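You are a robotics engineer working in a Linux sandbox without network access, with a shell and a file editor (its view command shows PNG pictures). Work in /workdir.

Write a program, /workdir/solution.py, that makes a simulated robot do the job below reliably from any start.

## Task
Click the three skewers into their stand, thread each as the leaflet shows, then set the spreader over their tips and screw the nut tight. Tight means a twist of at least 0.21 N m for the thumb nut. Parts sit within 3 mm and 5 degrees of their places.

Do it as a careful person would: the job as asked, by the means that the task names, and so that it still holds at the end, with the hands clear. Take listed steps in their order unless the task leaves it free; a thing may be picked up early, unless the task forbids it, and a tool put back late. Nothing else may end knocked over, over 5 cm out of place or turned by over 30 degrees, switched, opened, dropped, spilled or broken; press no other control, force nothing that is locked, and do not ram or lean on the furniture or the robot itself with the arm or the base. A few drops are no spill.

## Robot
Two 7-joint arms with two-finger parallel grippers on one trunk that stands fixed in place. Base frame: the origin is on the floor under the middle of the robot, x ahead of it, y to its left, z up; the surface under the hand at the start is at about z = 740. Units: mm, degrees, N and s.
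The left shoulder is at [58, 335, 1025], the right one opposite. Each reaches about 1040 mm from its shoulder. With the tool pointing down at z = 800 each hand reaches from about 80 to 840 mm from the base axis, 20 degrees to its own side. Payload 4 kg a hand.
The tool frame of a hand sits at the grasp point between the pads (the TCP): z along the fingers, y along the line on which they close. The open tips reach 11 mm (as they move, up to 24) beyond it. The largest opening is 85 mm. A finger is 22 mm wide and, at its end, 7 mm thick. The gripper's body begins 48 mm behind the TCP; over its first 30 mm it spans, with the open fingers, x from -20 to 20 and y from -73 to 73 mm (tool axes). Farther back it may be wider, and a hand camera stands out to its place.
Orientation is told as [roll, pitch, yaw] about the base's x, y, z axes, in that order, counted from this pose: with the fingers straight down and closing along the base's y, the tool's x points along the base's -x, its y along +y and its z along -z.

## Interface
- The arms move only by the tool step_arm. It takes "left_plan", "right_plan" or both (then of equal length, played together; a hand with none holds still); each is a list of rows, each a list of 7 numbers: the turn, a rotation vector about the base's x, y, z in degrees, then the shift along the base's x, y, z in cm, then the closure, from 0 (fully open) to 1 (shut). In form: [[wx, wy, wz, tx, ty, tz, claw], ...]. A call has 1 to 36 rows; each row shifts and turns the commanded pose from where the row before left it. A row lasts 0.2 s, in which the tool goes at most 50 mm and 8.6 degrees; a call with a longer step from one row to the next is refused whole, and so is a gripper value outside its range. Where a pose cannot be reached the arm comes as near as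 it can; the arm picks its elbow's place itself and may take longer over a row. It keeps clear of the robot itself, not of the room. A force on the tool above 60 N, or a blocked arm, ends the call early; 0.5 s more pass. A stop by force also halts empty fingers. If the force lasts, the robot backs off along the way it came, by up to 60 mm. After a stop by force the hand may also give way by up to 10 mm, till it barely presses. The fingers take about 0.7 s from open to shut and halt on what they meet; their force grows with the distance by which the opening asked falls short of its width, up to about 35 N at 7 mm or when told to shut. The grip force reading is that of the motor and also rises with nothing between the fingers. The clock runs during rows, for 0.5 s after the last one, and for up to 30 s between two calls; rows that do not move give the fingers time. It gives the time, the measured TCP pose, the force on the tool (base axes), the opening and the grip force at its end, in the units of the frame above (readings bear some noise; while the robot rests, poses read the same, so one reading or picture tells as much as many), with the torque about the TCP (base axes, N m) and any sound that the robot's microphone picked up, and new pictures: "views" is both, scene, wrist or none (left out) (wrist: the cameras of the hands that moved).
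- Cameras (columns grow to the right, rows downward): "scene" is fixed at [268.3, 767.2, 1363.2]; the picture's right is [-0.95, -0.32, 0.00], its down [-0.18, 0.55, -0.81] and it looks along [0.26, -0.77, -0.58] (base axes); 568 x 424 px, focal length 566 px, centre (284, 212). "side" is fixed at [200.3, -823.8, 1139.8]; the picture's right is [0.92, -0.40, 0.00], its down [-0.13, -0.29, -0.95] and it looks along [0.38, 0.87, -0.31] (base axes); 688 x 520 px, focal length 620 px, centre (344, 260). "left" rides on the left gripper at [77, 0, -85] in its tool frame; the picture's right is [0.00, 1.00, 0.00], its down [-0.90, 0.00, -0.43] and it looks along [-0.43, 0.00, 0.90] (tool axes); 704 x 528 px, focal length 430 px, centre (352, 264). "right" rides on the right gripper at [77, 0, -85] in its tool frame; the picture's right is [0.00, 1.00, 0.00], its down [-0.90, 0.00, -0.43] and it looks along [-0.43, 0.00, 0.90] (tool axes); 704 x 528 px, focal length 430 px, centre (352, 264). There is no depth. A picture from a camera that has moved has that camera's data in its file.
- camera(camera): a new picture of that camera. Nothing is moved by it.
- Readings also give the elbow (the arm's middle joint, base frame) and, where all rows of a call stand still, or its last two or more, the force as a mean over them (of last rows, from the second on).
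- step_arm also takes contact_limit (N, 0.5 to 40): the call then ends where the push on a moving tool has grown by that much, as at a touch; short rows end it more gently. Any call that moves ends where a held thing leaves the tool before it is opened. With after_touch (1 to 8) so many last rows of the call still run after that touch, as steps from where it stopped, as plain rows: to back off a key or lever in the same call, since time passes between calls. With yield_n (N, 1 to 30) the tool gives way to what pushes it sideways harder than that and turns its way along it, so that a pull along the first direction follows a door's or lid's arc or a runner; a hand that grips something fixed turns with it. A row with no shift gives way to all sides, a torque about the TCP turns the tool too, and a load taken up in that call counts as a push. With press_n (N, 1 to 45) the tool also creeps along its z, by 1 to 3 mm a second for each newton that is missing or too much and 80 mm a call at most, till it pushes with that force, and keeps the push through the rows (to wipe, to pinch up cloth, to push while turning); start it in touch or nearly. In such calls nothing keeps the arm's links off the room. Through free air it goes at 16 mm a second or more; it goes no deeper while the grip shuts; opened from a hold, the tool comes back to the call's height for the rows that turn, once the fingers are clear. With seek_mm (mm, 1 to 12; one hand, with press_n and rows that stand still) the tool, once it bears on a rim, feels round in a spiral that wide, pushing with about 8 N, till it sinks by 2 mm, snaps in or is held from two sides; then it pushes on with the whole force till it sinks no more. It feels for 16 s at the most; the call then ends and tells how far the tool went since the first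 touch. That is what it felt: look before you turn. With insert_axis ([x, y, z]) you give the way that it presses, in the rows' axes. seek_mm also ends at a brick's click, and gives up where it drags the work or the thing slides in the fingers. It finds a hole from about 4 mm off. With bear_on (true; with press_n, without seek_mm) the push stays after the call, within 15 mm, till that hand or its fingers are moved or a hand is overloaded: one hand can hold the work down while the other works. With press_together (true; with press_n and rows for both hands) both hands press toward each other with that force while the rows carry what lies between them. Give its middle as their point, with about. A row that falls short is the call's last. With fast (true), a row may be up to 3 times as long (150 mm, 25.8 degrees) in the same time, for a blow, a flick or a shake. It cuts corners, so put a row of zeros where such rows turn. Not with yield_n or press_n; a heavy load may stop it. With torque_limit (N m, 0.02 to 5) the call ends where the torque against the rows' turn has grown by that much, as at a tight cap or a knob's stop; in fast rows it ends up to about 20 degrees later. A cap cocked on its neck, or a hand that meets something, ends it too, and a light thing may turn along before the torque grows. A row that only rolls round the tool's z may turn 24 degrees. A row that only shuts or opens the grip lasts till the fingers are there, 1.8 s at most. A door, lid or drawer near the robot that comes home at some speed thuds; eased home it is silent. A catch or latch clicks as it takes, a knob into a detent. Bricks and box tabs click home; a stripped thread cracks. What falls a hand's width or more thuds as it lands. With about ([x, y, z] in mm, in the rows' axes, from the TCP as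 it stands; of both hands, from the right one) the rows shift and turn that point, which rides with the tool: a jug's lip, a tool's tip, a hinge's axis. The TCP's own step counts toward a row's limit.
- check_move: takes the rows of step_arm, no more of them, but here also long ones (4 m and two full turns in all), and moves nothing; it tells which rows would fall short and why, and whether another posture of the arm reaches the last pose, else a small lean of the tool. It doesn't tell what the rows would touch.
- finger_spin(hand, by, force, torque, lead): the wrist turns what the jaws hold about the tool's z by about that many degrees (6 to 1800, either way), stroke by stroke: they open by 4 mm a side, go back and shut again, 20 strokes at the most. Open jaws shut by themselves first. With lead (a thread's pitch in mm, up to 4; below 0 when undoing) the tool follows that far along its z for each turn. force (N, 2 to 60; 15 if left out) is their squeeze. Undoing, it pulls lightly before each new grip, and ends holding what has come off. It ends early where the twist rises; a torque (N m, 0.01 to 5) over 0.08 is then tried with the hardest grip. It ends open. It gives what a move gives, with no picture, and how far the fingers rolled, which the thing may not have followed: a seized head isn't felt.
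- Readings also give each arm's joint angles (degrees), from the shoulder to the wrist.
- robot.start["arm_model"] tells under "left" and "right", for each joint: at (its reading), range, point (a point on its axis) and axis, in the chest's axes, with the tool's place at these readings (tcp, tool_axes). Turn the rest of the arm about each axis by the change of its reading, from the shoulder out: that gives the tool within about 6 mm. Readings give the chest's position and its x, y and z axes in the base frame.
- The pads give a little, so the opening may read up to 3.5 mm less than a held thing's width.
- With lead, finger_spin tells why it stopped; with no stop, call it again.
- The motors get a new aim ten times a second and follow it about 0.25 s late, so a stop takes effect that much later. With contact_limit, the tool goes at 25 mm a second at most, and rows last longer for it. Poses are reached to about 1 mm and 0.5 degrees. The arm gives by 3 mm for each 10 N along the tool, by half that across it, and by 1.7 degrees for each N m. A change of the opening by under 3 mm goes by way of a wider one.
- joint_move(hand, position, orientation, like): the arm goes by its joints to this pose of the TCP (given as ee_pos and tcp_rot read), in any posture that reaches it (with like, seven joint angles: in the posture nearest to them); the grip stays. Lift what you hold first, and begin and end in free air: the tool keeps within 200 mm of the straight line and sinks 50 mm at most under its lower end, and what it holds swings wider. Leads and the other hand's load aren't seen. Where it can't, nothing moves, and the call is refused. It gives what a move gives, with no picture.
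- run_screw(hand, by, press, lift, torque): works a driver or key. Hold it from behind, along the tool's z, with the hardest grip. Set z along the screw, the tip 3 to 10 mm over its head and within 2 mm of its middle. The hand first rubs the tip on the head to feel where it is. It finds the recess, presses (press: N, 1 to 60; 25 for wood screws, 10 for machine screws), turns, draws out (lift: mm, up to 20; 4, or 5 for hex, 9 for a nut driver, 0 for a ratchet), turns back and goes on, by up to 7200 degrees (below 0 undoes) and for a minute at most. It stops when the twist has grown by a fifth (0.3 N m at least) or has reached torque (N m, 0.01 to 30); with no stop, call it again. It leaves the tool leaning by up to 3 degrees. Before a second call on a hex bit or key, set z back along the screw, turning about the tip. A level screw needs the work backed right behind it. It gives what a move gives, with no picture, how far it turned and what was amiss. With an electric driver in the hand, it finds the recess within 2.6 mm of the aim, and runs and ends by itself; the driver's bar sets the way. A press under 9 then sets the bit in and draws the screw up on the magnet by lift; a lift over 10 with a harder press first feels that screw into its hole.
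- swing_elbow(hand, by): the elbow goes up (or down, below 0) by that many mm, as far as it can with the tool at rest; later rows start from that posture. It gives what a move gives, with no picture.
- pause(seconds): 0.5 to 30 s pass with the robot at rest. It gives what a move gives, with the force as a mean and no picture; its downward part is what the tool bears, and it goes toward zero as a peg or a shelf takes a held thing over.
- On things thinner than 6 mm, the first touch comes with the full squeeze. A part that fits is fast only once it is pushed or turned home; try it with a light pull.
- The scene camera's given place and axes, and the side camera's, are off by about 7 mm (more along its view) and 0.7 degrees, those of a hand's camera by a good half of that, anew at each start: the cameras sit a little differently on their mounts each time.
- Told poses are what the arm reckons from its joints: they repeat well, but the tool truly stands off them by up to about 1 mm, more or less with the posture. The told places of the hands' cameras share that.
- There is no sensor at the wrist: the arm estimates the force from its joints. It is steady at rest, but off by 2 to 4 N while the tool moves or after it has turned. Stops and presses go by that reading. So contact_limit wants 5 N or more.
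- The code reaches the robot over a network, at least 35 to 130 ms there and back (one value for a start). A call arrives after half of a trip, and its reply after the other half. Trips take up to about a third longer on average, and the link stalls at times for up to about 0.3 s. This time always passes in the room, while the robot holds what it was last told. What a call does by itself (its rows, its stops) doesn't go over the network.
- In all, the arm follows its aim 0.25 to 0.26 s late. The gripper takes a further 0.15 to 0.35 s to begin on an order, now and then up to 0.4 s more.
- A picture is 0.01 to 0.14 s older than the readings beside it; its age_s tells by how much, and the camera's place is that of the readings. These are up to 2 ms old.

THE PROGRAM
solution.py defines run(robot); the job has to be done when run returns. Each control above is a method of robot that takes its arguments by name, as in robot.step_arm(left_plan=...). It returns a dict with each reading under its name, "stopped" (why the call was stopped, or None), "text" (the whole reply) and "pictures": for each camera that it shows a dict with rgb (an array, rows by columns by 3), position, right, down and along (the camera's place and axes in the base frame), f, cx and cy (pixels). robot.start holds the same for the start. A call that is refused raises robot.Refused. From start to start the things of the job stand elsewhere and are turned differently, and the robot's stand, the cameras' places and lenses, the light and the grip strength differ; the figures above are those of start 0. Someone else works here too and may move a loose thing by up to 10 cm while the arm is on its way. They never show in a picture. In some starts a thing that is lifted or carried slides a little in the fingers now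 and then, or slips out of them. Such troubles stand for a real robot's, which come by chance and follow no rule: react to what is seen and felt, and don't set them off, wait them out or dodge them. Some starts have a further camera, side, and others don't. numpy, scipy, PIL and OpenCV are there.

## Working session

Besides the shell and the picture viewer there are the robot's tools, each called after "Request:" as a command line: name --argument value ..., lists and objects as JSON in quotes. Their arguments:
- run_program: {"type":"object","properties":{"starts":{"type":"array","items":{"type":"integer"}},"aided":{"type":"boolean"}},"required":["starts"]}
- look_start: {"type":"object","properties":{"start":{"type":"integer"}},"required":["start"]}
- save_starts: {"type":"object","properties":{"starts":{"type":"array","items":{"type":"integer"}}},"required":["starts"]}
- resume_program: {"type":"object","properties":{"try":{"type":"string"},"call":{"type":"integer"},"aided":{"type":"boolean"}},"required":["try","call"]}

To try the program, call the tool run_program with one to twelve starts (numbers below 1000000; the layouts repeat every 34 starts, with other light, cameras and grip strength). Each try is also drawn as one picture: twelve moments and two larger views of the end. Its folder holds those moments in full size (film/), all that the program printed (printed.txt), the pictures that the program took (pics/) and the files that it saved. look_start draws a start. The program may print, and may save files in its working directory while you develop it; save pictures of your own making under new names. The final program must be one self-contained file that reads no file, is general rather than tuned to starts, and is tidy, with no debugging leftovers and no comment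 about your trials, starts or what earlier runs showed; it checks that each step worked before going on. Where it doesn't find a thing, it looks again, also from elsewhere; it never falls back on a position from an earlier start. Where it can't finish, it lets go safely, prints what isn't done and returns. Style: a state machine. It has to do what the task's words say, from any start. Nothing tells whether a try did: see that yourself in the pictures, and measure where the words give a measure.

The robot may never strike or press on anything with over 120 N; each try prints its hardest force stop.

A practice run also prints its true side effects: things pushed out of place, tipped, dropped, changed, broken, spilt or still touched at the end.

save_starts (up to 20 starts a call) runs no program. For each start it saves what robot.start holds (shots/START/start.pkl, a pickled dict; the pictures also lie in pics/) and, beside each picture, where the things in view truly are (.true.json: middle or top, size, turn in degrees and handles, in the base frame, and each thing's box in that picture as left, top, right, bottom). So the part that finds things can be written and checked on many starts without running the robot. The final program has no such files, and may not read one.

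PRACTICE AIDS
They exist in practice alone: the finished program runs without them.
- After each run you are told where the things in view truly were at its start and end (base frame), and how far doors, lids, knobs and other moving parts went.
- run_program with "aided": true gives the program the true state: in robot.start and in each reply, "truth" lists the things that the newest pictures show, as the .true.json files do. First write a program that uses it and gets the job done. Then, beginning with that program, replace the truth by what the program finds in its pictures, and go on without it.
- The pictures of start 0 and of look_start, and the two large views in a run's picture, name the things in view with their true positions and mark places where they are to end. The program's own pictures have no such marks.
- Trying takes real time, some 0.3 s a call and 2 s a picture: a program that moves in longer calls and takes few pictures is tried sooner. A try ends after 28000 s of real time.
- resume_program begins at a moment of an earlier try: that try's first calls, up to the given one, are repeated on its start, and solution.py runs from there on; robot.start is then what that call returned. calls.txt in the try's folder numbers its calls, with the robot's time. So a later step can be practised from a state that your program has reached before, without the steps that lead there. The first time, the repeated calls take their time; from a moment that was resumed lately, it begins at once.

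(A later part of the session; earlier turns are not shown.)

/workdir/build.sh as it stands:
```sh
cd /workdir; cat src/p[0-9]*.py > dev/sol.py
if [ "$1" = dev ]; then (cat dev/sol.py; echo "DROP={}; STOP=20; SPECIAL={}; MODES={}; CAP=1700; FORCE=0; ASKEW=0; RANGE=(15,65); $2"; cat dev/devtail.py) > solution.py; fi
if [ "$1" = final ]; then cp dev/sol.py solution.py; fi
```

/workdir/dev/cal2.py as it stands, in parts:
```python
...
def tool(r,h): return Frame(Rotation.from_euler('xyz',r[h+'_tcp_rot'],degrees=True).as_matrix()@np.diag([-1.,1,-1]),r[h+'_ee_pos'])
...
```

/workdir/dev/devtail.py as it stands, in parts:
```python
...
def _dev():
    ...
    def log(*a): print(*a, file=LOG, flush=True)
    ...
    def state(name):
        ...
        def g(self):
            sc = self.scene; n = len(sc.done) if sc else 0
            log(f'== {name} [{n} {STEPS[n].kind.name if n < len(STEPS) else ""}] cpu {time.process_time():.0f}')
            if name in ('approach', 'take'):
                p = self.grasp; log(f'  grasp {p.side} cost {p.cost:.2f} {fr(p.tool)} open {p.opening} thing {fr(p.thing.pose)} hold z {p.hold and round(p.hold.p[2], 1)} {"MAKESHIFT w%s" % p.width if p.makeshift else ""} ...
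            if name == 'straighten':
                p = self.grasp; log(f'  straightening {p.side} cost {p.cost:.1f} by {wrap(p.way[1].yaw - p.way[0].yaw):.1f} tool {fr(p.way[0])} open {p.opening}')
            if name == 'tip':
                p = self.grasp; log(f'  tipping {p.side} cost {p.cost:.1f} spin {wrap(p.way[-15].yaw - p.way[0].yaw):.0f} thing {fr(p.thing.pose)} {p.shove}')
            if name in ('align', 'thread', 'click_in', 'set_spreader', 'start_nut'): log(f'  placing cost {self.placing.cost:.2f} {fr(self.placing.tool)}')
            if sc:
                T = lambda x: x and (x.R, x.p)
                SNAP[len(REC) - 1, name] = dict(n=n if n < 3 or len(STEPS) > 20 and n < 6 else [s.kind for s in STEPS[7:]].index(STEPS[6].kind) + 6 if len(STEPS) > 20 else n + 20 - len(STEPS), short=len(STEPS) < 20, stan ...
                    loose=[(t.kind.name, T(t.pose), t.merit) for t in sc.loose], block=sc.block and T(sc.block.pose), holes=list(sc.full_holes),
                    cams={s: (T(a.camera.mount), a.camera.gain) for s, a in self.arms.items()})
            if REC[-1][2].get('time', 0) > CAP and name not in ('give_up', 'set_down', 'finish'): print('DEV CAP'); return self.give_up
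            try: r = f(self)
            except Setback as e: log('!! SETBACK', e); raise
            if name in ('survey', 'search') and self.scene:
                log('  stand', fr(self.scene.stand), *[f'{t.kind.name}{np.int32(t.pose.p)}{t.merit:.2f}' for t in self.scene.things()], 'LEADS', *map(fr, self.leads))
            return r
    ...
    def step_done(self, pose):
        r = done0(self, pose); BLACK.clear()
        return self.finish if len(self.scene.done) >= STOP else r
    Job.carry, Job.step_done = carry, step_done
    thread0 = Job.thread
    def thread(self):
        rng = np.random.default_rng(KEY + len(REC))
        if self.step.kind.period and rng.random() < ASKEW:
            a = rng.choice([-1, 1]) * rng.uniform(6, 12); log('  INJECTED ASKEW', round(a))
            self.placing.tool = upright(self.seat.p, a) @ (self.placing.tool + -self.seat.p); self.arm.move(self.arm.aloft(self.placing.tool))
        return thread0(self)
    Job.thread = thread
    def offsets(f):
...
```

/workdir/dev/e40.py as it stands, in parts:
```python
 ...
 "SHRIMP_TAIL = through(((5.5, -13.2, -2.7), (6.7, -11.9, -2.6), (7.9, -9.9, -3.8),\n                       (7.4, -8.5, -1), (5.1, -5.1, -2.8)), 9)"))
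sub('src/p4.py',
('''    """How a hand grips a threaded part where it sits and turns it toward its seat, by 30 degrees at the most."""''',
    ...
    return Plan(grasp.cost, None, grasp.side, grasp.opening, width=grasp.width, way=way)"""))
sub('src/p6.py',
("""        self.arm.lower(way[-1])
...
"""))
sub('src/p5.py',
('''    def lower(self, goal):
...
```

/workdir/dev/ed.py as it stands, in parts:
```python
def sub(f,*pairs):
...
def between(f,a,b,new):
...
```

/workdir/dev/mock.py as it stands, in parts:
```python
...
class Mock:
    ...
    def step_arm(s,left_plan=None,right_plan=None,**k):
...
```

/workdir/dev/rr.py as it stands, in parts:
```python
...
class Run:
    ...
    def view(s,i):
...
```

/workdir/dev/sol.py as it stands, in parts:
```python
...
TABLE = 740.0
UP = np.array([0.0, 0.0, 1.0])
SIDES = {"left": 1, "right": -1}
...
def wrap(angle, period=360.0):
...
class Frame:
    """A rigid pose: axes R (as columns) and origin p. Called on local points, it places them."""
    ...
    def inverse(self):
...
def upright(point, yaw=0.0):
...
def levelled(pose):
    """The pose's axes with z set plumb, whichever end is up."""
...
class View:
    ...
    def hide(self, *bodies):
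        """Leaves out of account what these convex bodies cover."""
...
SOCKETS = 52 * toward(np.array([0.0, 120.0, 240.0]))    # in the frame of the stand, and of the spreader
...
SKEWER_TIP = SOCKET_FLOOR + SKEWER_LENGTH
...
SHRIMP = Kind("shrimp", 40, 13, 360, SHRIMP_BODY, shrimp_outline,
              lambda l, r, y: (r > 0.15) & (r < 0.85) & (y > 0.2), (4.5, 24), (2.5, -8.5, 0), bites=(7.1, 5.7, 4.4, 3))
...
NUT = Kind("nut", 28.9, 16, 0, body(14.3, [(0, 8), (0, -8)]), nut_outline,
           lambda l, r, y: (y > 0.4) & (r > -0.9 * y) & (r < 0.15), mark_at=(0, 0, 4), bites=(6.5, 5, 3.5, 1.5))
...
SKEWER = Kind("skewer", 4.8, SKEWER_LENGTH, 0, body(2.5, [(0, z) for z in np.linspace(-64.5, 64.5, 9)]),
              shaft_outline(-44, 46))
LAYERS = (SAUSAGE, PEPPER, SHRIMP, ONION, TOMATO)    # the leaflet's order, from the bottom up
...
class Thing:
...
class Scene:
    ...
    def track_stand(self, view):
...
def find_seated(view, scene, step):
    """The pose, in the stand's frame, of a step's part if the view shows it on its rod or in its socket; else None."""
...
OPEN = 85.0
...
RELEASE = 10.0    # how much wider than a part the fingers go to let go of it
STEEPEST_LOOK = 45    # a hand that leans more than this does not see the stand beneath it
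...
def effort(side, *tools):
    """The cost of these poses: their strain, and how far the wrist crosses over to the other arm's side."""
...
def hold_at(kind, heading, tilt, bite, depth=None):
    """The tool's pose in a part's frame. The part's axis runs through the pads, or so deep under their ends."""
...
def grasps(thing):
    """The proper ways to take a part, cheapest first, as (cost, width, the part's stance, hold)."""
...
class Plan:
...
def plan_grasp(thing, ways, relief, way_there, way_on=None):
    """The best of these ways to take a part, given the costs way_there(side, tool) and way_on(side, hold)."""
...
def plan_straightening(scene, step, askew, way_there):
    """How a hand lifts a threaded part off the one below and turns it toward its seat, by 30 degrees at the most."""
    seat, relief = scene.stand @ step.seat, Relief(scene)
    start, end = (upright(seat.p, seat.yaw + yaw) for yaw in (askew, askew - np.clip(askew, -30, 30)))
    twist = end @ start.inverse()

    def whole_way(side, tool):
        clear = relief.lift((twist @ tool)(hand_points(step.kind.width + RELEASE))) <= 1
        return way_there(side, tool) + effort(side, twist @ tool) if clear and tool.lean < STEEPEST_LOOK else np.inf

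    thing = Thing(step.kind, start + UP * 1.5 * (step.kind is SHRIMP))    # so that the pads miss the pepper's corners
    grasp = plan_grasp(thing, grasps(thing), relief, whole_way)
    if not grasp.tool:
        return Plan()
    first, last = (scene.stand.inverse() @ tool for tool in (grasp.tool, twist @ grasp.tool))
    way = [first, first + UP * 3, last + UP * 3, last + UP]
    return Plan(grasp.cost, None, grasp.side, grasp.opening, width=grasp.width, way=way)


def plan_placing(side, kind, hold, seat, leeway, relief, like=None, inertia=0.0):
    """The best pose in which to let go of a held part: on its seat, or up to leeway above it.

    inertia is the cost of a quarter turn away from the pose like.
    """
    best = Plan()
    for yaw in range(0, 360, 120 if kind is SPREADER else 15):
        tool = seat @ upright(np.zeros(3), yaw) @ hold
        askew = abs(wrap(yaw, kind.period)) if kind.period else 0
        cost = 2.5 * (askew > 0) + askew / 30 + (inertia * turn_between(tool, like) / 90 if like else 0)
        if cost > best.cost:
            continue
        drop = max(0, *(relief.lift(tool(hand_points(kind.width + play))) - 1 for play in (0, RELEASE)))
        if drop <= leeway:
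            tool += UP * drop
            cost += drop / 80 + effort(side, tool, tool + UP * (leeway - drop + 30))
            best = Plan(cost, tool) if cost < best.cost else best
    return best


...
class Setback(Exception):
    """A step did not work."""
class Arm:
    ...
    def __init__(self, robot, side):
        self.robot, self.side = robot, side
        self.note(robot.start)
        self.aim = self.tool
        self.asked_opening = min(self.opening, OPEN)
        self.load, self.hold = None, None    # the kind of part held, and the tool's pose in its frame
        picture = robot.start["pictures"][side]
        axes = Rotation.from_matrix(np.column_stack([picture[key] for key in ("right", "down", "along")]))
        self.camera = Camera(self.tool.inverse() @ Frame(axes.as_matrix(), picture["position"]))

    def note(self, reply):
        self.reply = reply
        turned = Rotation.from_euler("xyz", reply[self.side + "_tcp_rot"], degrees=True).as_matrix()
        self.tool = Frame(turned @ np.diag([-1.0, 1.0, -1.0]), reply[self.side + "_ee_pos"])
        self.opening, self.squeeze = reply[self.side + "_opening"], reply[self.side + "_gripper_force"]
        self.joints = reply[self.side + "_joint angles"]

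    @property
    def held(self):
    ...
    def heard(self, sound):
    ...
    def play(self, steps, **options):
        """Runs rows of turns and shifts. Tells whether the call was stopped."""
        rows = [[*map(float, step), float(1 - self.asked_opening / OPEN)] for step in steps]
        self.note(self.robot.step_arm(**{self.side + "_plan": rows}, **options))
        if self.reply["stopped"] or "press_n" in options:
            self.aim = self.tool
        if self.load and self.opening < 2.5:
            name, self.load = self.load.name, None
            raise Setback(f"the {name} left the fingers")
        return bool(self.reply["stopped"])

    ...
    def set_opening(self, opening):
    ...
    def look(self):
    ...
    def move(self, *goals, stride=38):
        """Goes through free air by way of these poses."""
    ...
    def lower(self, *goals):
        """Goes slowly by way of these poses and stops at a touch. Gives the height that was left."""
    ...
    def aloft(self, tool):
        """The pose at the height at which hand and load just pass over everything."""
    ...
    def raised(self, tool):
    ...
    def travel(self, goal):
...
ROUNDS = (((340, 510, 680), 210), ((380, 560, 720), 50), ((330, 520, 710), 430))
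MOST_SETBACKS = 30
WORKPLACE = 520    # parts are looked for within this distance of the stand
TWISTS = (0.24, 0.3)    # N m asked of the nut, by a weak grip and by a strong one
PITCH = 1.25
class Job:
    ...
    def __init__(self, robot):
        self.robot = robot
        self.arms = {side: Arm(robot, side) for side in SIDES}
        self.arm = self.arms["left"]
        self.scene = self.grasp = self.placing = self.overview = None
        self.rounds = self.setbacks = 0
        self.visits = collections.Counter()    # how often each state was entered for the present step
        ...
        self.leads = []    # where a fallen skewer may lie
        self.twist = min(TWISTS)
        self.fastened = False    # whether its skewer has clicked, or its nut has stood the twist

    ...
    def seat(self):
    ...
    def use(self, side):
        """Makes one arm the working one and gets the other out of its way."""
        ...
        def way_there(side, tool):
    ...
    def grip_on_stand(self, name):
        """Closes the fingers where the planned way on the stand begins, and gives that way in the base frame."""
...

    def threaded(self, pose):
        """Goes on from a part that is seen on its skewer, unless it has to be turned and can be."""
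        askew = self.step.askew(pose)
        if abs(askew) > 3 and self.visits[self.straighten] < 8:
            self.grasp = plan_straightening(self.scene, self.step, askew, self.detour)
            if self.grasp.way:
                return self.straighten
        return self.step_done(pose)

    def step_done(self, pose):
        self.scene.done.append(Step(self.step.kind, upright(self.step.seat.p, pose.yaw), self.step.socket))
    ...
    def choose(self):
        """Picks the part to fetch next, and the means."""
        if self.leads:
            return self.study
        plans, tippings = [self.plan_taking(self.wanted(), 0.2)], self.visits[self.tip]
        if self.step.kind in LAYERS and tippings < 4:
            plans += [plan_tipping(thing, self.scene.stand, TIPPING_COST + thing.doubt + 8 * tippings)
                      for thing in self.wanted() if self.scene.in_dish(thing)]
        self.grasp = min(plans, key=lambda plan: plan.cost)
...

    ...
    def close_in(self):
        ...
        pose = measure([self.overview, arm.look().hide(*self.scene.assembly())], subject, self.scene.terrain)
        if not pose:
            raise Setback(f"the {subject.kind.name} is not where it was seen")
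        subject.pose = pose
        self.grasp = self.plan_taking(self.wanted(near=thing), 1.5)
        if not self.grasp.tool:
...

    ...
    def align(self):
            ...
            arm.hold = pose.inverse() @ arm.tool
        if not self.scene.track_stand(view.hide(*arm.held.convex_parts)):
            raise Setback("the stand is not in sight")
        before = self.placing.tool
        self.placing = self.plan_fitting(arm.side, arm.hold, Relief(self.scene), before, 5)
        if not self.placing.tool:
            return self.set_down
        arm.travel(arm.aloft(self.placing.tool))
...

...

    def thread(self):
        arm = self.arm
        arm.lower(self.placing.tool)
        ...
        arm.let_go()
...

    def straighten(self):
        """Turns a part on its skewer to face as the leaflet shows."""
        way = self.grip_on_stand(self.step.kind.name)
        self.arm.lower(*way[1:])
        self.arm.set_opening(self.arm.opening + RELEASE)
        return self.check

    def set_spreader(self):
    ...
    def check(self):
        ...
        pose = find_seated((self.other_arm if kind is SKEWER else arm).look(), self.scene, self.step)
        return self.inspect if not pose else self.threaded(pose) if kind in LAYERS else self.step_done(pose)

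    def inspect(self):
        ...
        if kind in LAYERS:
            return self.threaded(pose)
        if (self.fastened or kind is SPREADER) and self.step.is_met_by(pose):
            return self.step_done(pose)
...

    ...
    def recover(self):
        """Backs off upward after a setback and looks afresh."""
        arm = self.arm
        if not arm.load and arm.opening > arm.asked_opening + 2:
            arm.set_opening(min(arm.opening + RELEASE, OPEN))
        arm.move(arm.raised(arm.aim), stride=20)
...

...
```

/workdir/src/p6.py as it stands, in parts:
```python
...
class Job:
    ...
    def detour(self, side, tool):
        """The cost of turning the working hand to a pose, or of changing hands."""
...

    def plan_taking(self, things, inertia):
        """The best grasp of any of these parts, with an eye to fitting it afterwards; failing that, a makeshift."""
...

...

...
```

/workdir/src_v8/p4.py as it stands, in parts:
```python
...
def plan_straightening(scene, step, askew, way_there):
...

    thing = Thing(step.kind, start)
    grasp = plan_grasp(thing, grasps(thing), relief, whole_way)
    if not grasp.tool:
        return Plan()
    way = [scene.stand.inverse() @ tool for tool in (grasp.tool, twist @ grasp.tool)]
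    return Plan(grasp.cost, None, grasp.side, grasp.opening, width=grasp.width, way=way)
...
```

```bash
cd /workdir/dev; cat > e41.py <<'E'
from ed import *
sub('src/p4.py',
("    thing = Thing(step.kind, start + UP * 1.5 * (step.kind is SHRIMP))    # so that the pads miss the pepper's corners\n    grasp = plan_grasp(thing, grasps(thing), relief, whole_way)\n    if not grasp.tool:\n",
"""    thing = Thing(step.kind, start)
    off_the_tail = (way for way in grasps(thing) if not (step.kind is SHRIMP and 5 < way[-1].yaw % 180 < 70))
    grasp = plan_grasp(thing, off_the_tail, relief, whole_way)
    if not grasp.tool or grasp.cost > 10 and abs(askew) < 5:
"""),
("        return way_there(side, tool) + effort(side, twist @ tool) if clear and tool.lean < STEEPEST_LOOK else np.inf",
 "        return way_there(side, tool) + effort(side, twist @ tool) if clear and tool.lean < STEEPEST_LOOK else np.inf"),
('''def plan_placing(''','''def plan_pressing(stand, socket, way_there):
    """How a hand takes a skewer in the stand just under its point and pushes it down."""
    grip = upright(SOCKETS[socket] + UP * SKEWER_TIP) @ hold_at(SKEWER, wrap(120 * socket, 180), 5, 24)
    cost, side = min((way_there(side, stand @ grip) + effort(side, stand @ grip), side) for side in SIDES)
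    return Plan(cost, None, side, 30, width=SKEWER.width, way=[grip, grip + UP * -20])


def plan_placing('''))
sub('src/p5.py',
("""        self.robot, self.side = robot, side
""","""        self.robot, self.side = robot, side
        self.popped = False    # whether a skewer was heard to leave its catch while this arm moved
"""),
("""        self.joints = reply[self.side + "_joint angles"]
""","""        self.joints = reply[self.side + "_joint angles"]
        self.popped |= self.heard("pop")
"""),
("""        if self.load and self.opening < 2.5:
""","""        empty = self.opening < (2.5 if self.load is SKEWER else SKEWER.width + 1)
        if self.load and (empty or "left the tool" in str(self.reply["stopped"])):
"""))
sub('src/p6.py',
("""        self.twist = min(TWISTS)
""","""        self.unsure = []    # the sockets whose skewers may have left their catches
        self.twist = min(TWISTS)
"""),
('''    def threaded(self, pose):
        """Goes on from a part that is seen on its skewer, unless it has to be turned and can be."""
        askew = self.step.askew(pose)
        if abs(askew) > 3 and self.visits[self.straighten] < 8:
            self.grasp = plan_straightening(self.scene, self.step, askew, self.detour)
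            if self.grasp.way:
                return self.straighten
        return self.step_done(pose)

''',''),
('''        """Picks the part to fetch next, and the means."""
''','''        """Picks the part to fetch next, and the means."""
        for arm in self.arms.values():
            if arm.popped and self.step.kind is not NUT:
                arm.popped, self.unsure = False, [step.socket for step in self.scene.done[:3]]
        if self.unsure:
            return self.press_home
'''),
("""        if not self.scene.track_stand(view.hide(*arm.held.convex_parts)):
            raise Setback("the stand is not in sight")
""","""        if not self.scene.track_stand(view.hide(*arm.held.convex_parts)):
            if arm.tool.lean < 15:
                raise Setback("the stand is not in sight")
            arm.travel(arm.aloft(Frame(levelled(arm.tool), self.seat.p)))
            return self.align
"""),
('''    def thread(self):
''','''    def press_home(self):
        """Pushes a skewer down once more, since one of them was heard to pop out."""
        arm, self.grasp = self.arm, plan_pressing(self.scene.stand, self.unsure[0], self.detour)
        way = self.grip_on_stand("skewer")
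        self.arm.lower(way[-1])
        self.unsure = [] if self.arm.heard("snap") else self.unsure[1:]
        self.arm.set_opening(self.grasp.opening)
        return self.choose

    def thread(self):
'''.replace("arm, self.grasp = self.arm, plan","self.grasp = plan")),
('''    def straighten(self):
''','''    def size_up(self):
        """Looks down along a skewer, from where it is seen best whether the topmost part has to be turned."""
        scene, step = self.scene, self.step
        over = plan_pressing(scene.stand, step.socket, self.detour)
        arm = self.use(over.side)
        arm.move(arm.raised(arm.aim))
        arm.asked_opening = OPEN
        arm.travel(arm.aloft(scene.stand @ over.way[0]))
        pose = find_seated(arm.look(), scene, step)
        if not pose:
            return self.inspect
        if abs(step.askew(pose)) > MOST_ASKEW and self.visits[self.straighten] < 8:
            self.grasp = plan_straightening(scene, step, step.askew(pose), self.detour)
            if self.grasp.way:
                return self.straighten
        return self.step_done(pose)

    def straighten(self):
'''),
("""        self.arm.set_opening(self.arm.opening + RELEASE)
        return self.check
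""","""        self.arm.set_opening(self.arm.opening + RELEASE)
        return self.size_up
"""),
("        return self.inspect if not pose else self.threaded(pose) if kind in LAYERS else self.step_done(pose)\n",
 "        if not pose:\n            return self.inspect\n        return self.size_up if abs(self.step.askew(pose)) > MOST_ASKEW else self.step_done(pose)\n"),
("            return self.threaded(pose)\n","            return self.size_up if kind.period and self.visits[self.size_up] < 10 else self.step_done(pose)\n"),
("        if not arm.load and arm.opening > arm.asked_opening + 2:\n","        if not arm.load and (not arm.asked_opening or arm.opening > arm.asked_opening + 2):\n"),
('''        """Backs off upward after a setback and looks afresh."""''','''        """Frees the fingers of what they may have shut on, backs off upward and looks afresh."""'''),
("MOST_SETBACKS = 30\n","MOST_SETBACKS = 30\nMOST_ASKEW = 3.0    # a threaded part that is turned farther than this is set straight\n"))
E
python e41.py; cd ..; sed -i 's/wrap(p.way\[1\].yaw - p.way\[0\].yaw)/wrap(p.way[-1].yaw - p.way[0].yaw)/' dev/devtail.py; sh build.sh; awk 'length>120' dev/sol.py; cd dev; python t98.py 2>&1 | grep shr; cat mock.py | head -80
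```

```text
306 shr 0 r l c11.4 h-115 t30 low-7.1 o66 0.7s | l c12.8 h-130 t30 low-7.1 o66 0.6s
306 shr 1 l l c7.7 h-55 t30 low-7.1 o66 0.1s | l c7.6 h-100 t30 low-7.1 o66 0.1s
306 shr 2 l r c8.2 h65 t30 low-7.1 o66 0.2s | l c8.6 h20 t30 low-7.1 o66 0.2s
316 shr 0 r l c11.4 h-115 t30 low-7.1 o66 0.5s | l c12.9 h-130 t30 low-7.1 o66 0.6s
316 shr 1 r l c8.4 h-55 t30 low-7.1 o66 0.2s | l c8.0 h-100 t30 low-7.1 o66 0.1s
316 shr 2 r r c7.5 h65 t30 low-7.1 o66 0.1s | r c8.1 h20 t30 low-7.1 o66 0.2s
325 shr 0 r l c12.1 h-115 t40 low-6.8 o58 0.7s | l c13.9 h-130 t30 low-7.1 o66 0.8s
325 shr 1 r l c8.4 h-55 t30 low-7.1 o66 0.2s | l c7.9 h-100 t30 low-7.1 o66 0.1s
325 shr 2 r r c7.3 h65 t30 low-7.1 o66 0.1s | r c8.5 h20 t30 low-7.1 o66 0.3s
from tv import *
import sys,collections
class Mock:
    class Refused(Exception): pass
    def __init__(s,n):
        s.start=pickle.load(open(f'/workdir/shots/{n}/start.pkl','rb'));s.t={h:toolof(s.start,h) for h in SIDES};s.r=dict(s.start);s.time=0;s.calls=0;s.worst=0
    def step_arm(s,left_plan=None,right_plan=None,**k):
        h='left' if left_plan is not None else 'right';rows=left_plan or right_plan;assert 1<=len(rows)<=36
        for r in rows:
            assert np.linalg.norm(r[:3])<8.6 and np.linalg.norm(r[3:6])<5 and 0<=r[6]<=1,r
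            s.t[h]=Frame(turn(r[:3])@s.t[h].R,s.t[h].p+10*np.array(r[3:6]))
            if s.calls>4: s.worst=max(s.worst,strain(h,s.t[h]))
        if 'contact_limit' in k and job.arm.load is NUT and apart(s.t[h].p,job.scene.stand.p)<5: s.t[h].p[2]=920
        s.time+=.2*len(rows)+.6;s.calls+=1
        s.r=dict(s.r);s.r[h+'_ee_pos']=s.t[h].p;s.r[h+'_tcp_rot']=Rotation.from_matrix(s.t[h].R@np.diag([-1.,1,-1])).as_euler('xyz',degrees=True)
        s.r[h+'_joint angles']=[0]*7;s.r[h+'_gripper_force']=30;s.r[h+'_opening']=85*(1-r[6]) if r[6]<1 else job.step.kind.width;s.r['heard']='snap';s.r['stopped']=None
        return s.r
    def finger_spin(s,**k): return dict(s.r,stopped='torque',**{'fingers rolled':'1.0'})
real=Scene.review
sol.measure=lambda v,t,ter:t.pose;sol.measure_held=lambda v,t:t.pose;sol.measure_skewer=lambda v,s,p,t:p;Scene.track_stand=lambda s,v:True;sol.find_seated=lambda v,s,st:st.seat
sol.calibrate=lambda *a:True
take=Job.take;al=Job.align
def t2(self):
    p=self.grasp;print(f'{p.thing.kind.name[:3]}{np.int32(p.thing.pose.p[:2])} {p.side[0]} c{p.cost:.1f} h{p.tool.yaw:.0f} t{p.tool.lean:.0f} o{p.opening-p.thing.kind.width:.0f}',end=' ');return take(self)
def a2(self):
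    p=self.placing;print(f'> c{p.cost:.1f} h{p.tool.yaw:.0f} z{(p.tool@self.arm.hold.inverse()).p[2]:.0f}',end=' | '+'\n'*(len(self.scene.done)%3==2));return al(self)
th=Job.thread
def th2(self):
    h=self.placing.tool@self.arm.hold.inverse();a=self.step.askew(self.scene.stand.inverse()@h)
    if self.step.kind is SHRIMP or abs(a)>1: print(f"{self.step.kind.name[:3]}{self.step.socket}{self.arm.side[0]} c{self.grasp.cost:.1f} h{azimuth(self.arm.hold.R[:,0]):.0f} t{self.arm.hold.lean:.0f} d{h.p[2]-self.seat.p[2]:.0f}"+f' ASKEW{a:.0f}'*int(abs(a)>1),end=' | ')
    return th(self)
Job.thread=th2;Job.finish=lambda s:None
if '-v' in sys.argv: Job.take=t2;Job.align=a2
for n in [int(a) for a in sys.argv[1:] if a.isdigit()] or STARTS:
    T,D,cams=views(n);m=Mock(n);job=Job(m);lr=job.look_round
    def look_round():
        lr();return {h:[d['view'] for d in D if d['tag']=='survey' and d['hand']==h] for h in SIDES}
    job.look_round=look_round
    Scene.review=lambda s,v,a: real(s,v,a) if len(v)>1 and not s.done else None
    t0=time.time();job.run();print(n,'cpu %.0f time %.0f calls %d worst %.2f'%(time.time()-t0,m.time,m.calls,m.worst),job.scene.stand.p,job.scene.stand.yaw)
```

```bash
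cd /workdir/dev; cat > e42.py <<'E'
from ed import *
between('src/p4.py','def plan_pressing(','def plan_placing(','''def skewer_grip(socket):
    """The pose, in the stand's frame, of a hand that holds a skewer in its socket just under the point."""
    return upright(SOCKETS[socket] + UP * SKEWER_TIP) @ hold_at(SKEWER, wrap(120 * socket, 180), 5, 20)


''')
sub('src/p6.py',
("""        self.grasp = plan_pressing(self.scene.stand, self.unsure[0], self.detour)
        way = self.grip_on_stand("skewer")
""","""        grip = skewer_grip(self.unsure[0])
        side = self.handiest(self.scene.stand @ grip)
        self.grasp = Plan(side=side, opening=30, width=SKEWER.width, way=[grip, grip + UP * -20])
        way = self.grip_on_stand("skewer")
"""),
("""        over = plan_pressing(scene.stand, step.socket, self.detour)
        arm = self.use(over.side)
""","""        over = scene.stand @ skewer_grip(step.socket)
        arm = self.use(self.handiest(over))
"""),
("arm.travel(arm.aloft(scene.stand @ over.way[0]))","arm.travel(arm.aloft(over))"),
("            return self.press_home\n","            return self.press_home if self.visits[self.press_home] < 9 else self.give_up\n"),
('''    def plan_taking(''','''    def handiest(self, tool):
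        return min(SIDES, key=lambda side: effort(side, tool) + self.detour(side, tool))

    def plan_taking('''))
sub('dev/devtail.py',
("""        r = done0(self, pose); BLACK.clear()
""","""        r = done0(self, pose); BLACK.clear()
        rng = np.random.default_rng(KEY + len(REC))
        if rng.random() < POP.get(len(self.scene.done), 0):
            grip = skewer_grip(int(rng.integers(3))); log('  INJECTED POP', grip.p)
            self.grasp = Plan(side=self.handiest(self.scene.stand @ grip), opening=30, width=SKEWER.width, way=[grip, grip + UP * rng.uniform(6, 10)])
            way = self.grip_on_stand('skewer'); self.arm.move(way[-1], stride=3); self.arm.set_opening(30); self.arm.move(self.arm.raised(self.arm.aim))
"""),
("""        return thread0(self)
""","""        if rng.random() < SLIPON:
            arm = self.arm; goal = self.placing.tool + UP * (TABLE + SKEWER_TIP - rng.uniform(0, 12) - (self.placing.tool @ arm.hold.inverse()).p[2]); log('  INJECTED SLIPON')
            arm.lower(goal); arm.note(self.robot.step_arm(**{arm.side + '_plan': [[0.] * 6 + [.3]] * 4 + [[0.] * 6 + [1.]] * 7}))
        return thread0(self)
"""))
E
python e42.py; cd ..; sed -i 's/ASKEW=0; /ASKEW=0; POP={}; SLIPON=0; /' build.sh; sh build.sh dev "ASKEW=0.2; POP={5:0.2,11:0.2,18:0.3}; SLIPON=0.05; CAP=2000"; cd dev; python unused.py; sed -i 's/sol.find_seated=lambda v,s,st:st.seat/sol.find_seated=lambda v,s,st:upright(st.seat.p,st.seat.yaw+np.random.choice([0,0,8])*(st.kind in LAYERS)*("-a" in sys.argv))/; s/s.r\[.heard.\]=.snap./s.r["heard"]="snap, pop" if s.calls==150 else "snap"/' mock.py; timeout 500 python mock.py 17 -a 2>&1 | tail -5
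```

```text
Setback: the fingers did not get hold of the skewer.
Setback: the fingers did not get hold of the skewer.
Setback: the fingers did not get hold of the skewer.
Not done: pepper (1), shrimp (3), onion (3), tomato (3), spreader (1), nut (1)
17 cpu 56 time 666 calls 379 worst 1.00 [582.59  53.16 740.  ] -0.9246653005378676
```

```bash
cd /workdir/dev; sed -i 's/else job.step.kind.width;/else job.grasp.width;/' mock.py; timeout 500 python mock.py 17 -a 2>&1 | tail -5
```

```text
shr0l c0.6 h90 t0 d10 | shr1l c0.8 h-90 t0 d10 | shr2r c0.8 h-90 t10 d10 | 17 cpu 46 time 614 calls 346 worst 1.00 [582.59  53.16 740.  ] -0.9246653005378676
```

```bash
cd /workdir; grep -n "^DROP=" solution.py; grep -c "press_home" solution.py; ls runs | tail -2; cp -r src src_v9
```

```text
2085:DROP={}; STOP=20; SPECIAL={}; MODES={}; CAP=1700; FORCE=0; ASKEW=0; POP={}; SLIPON=0; RANGE=(15,65); ASKEW=0.2; POP={5:0.2,11:0.2,18:0.3}; SLIPON=0.05; CAP=2000
2
021_start424
021_start425
```

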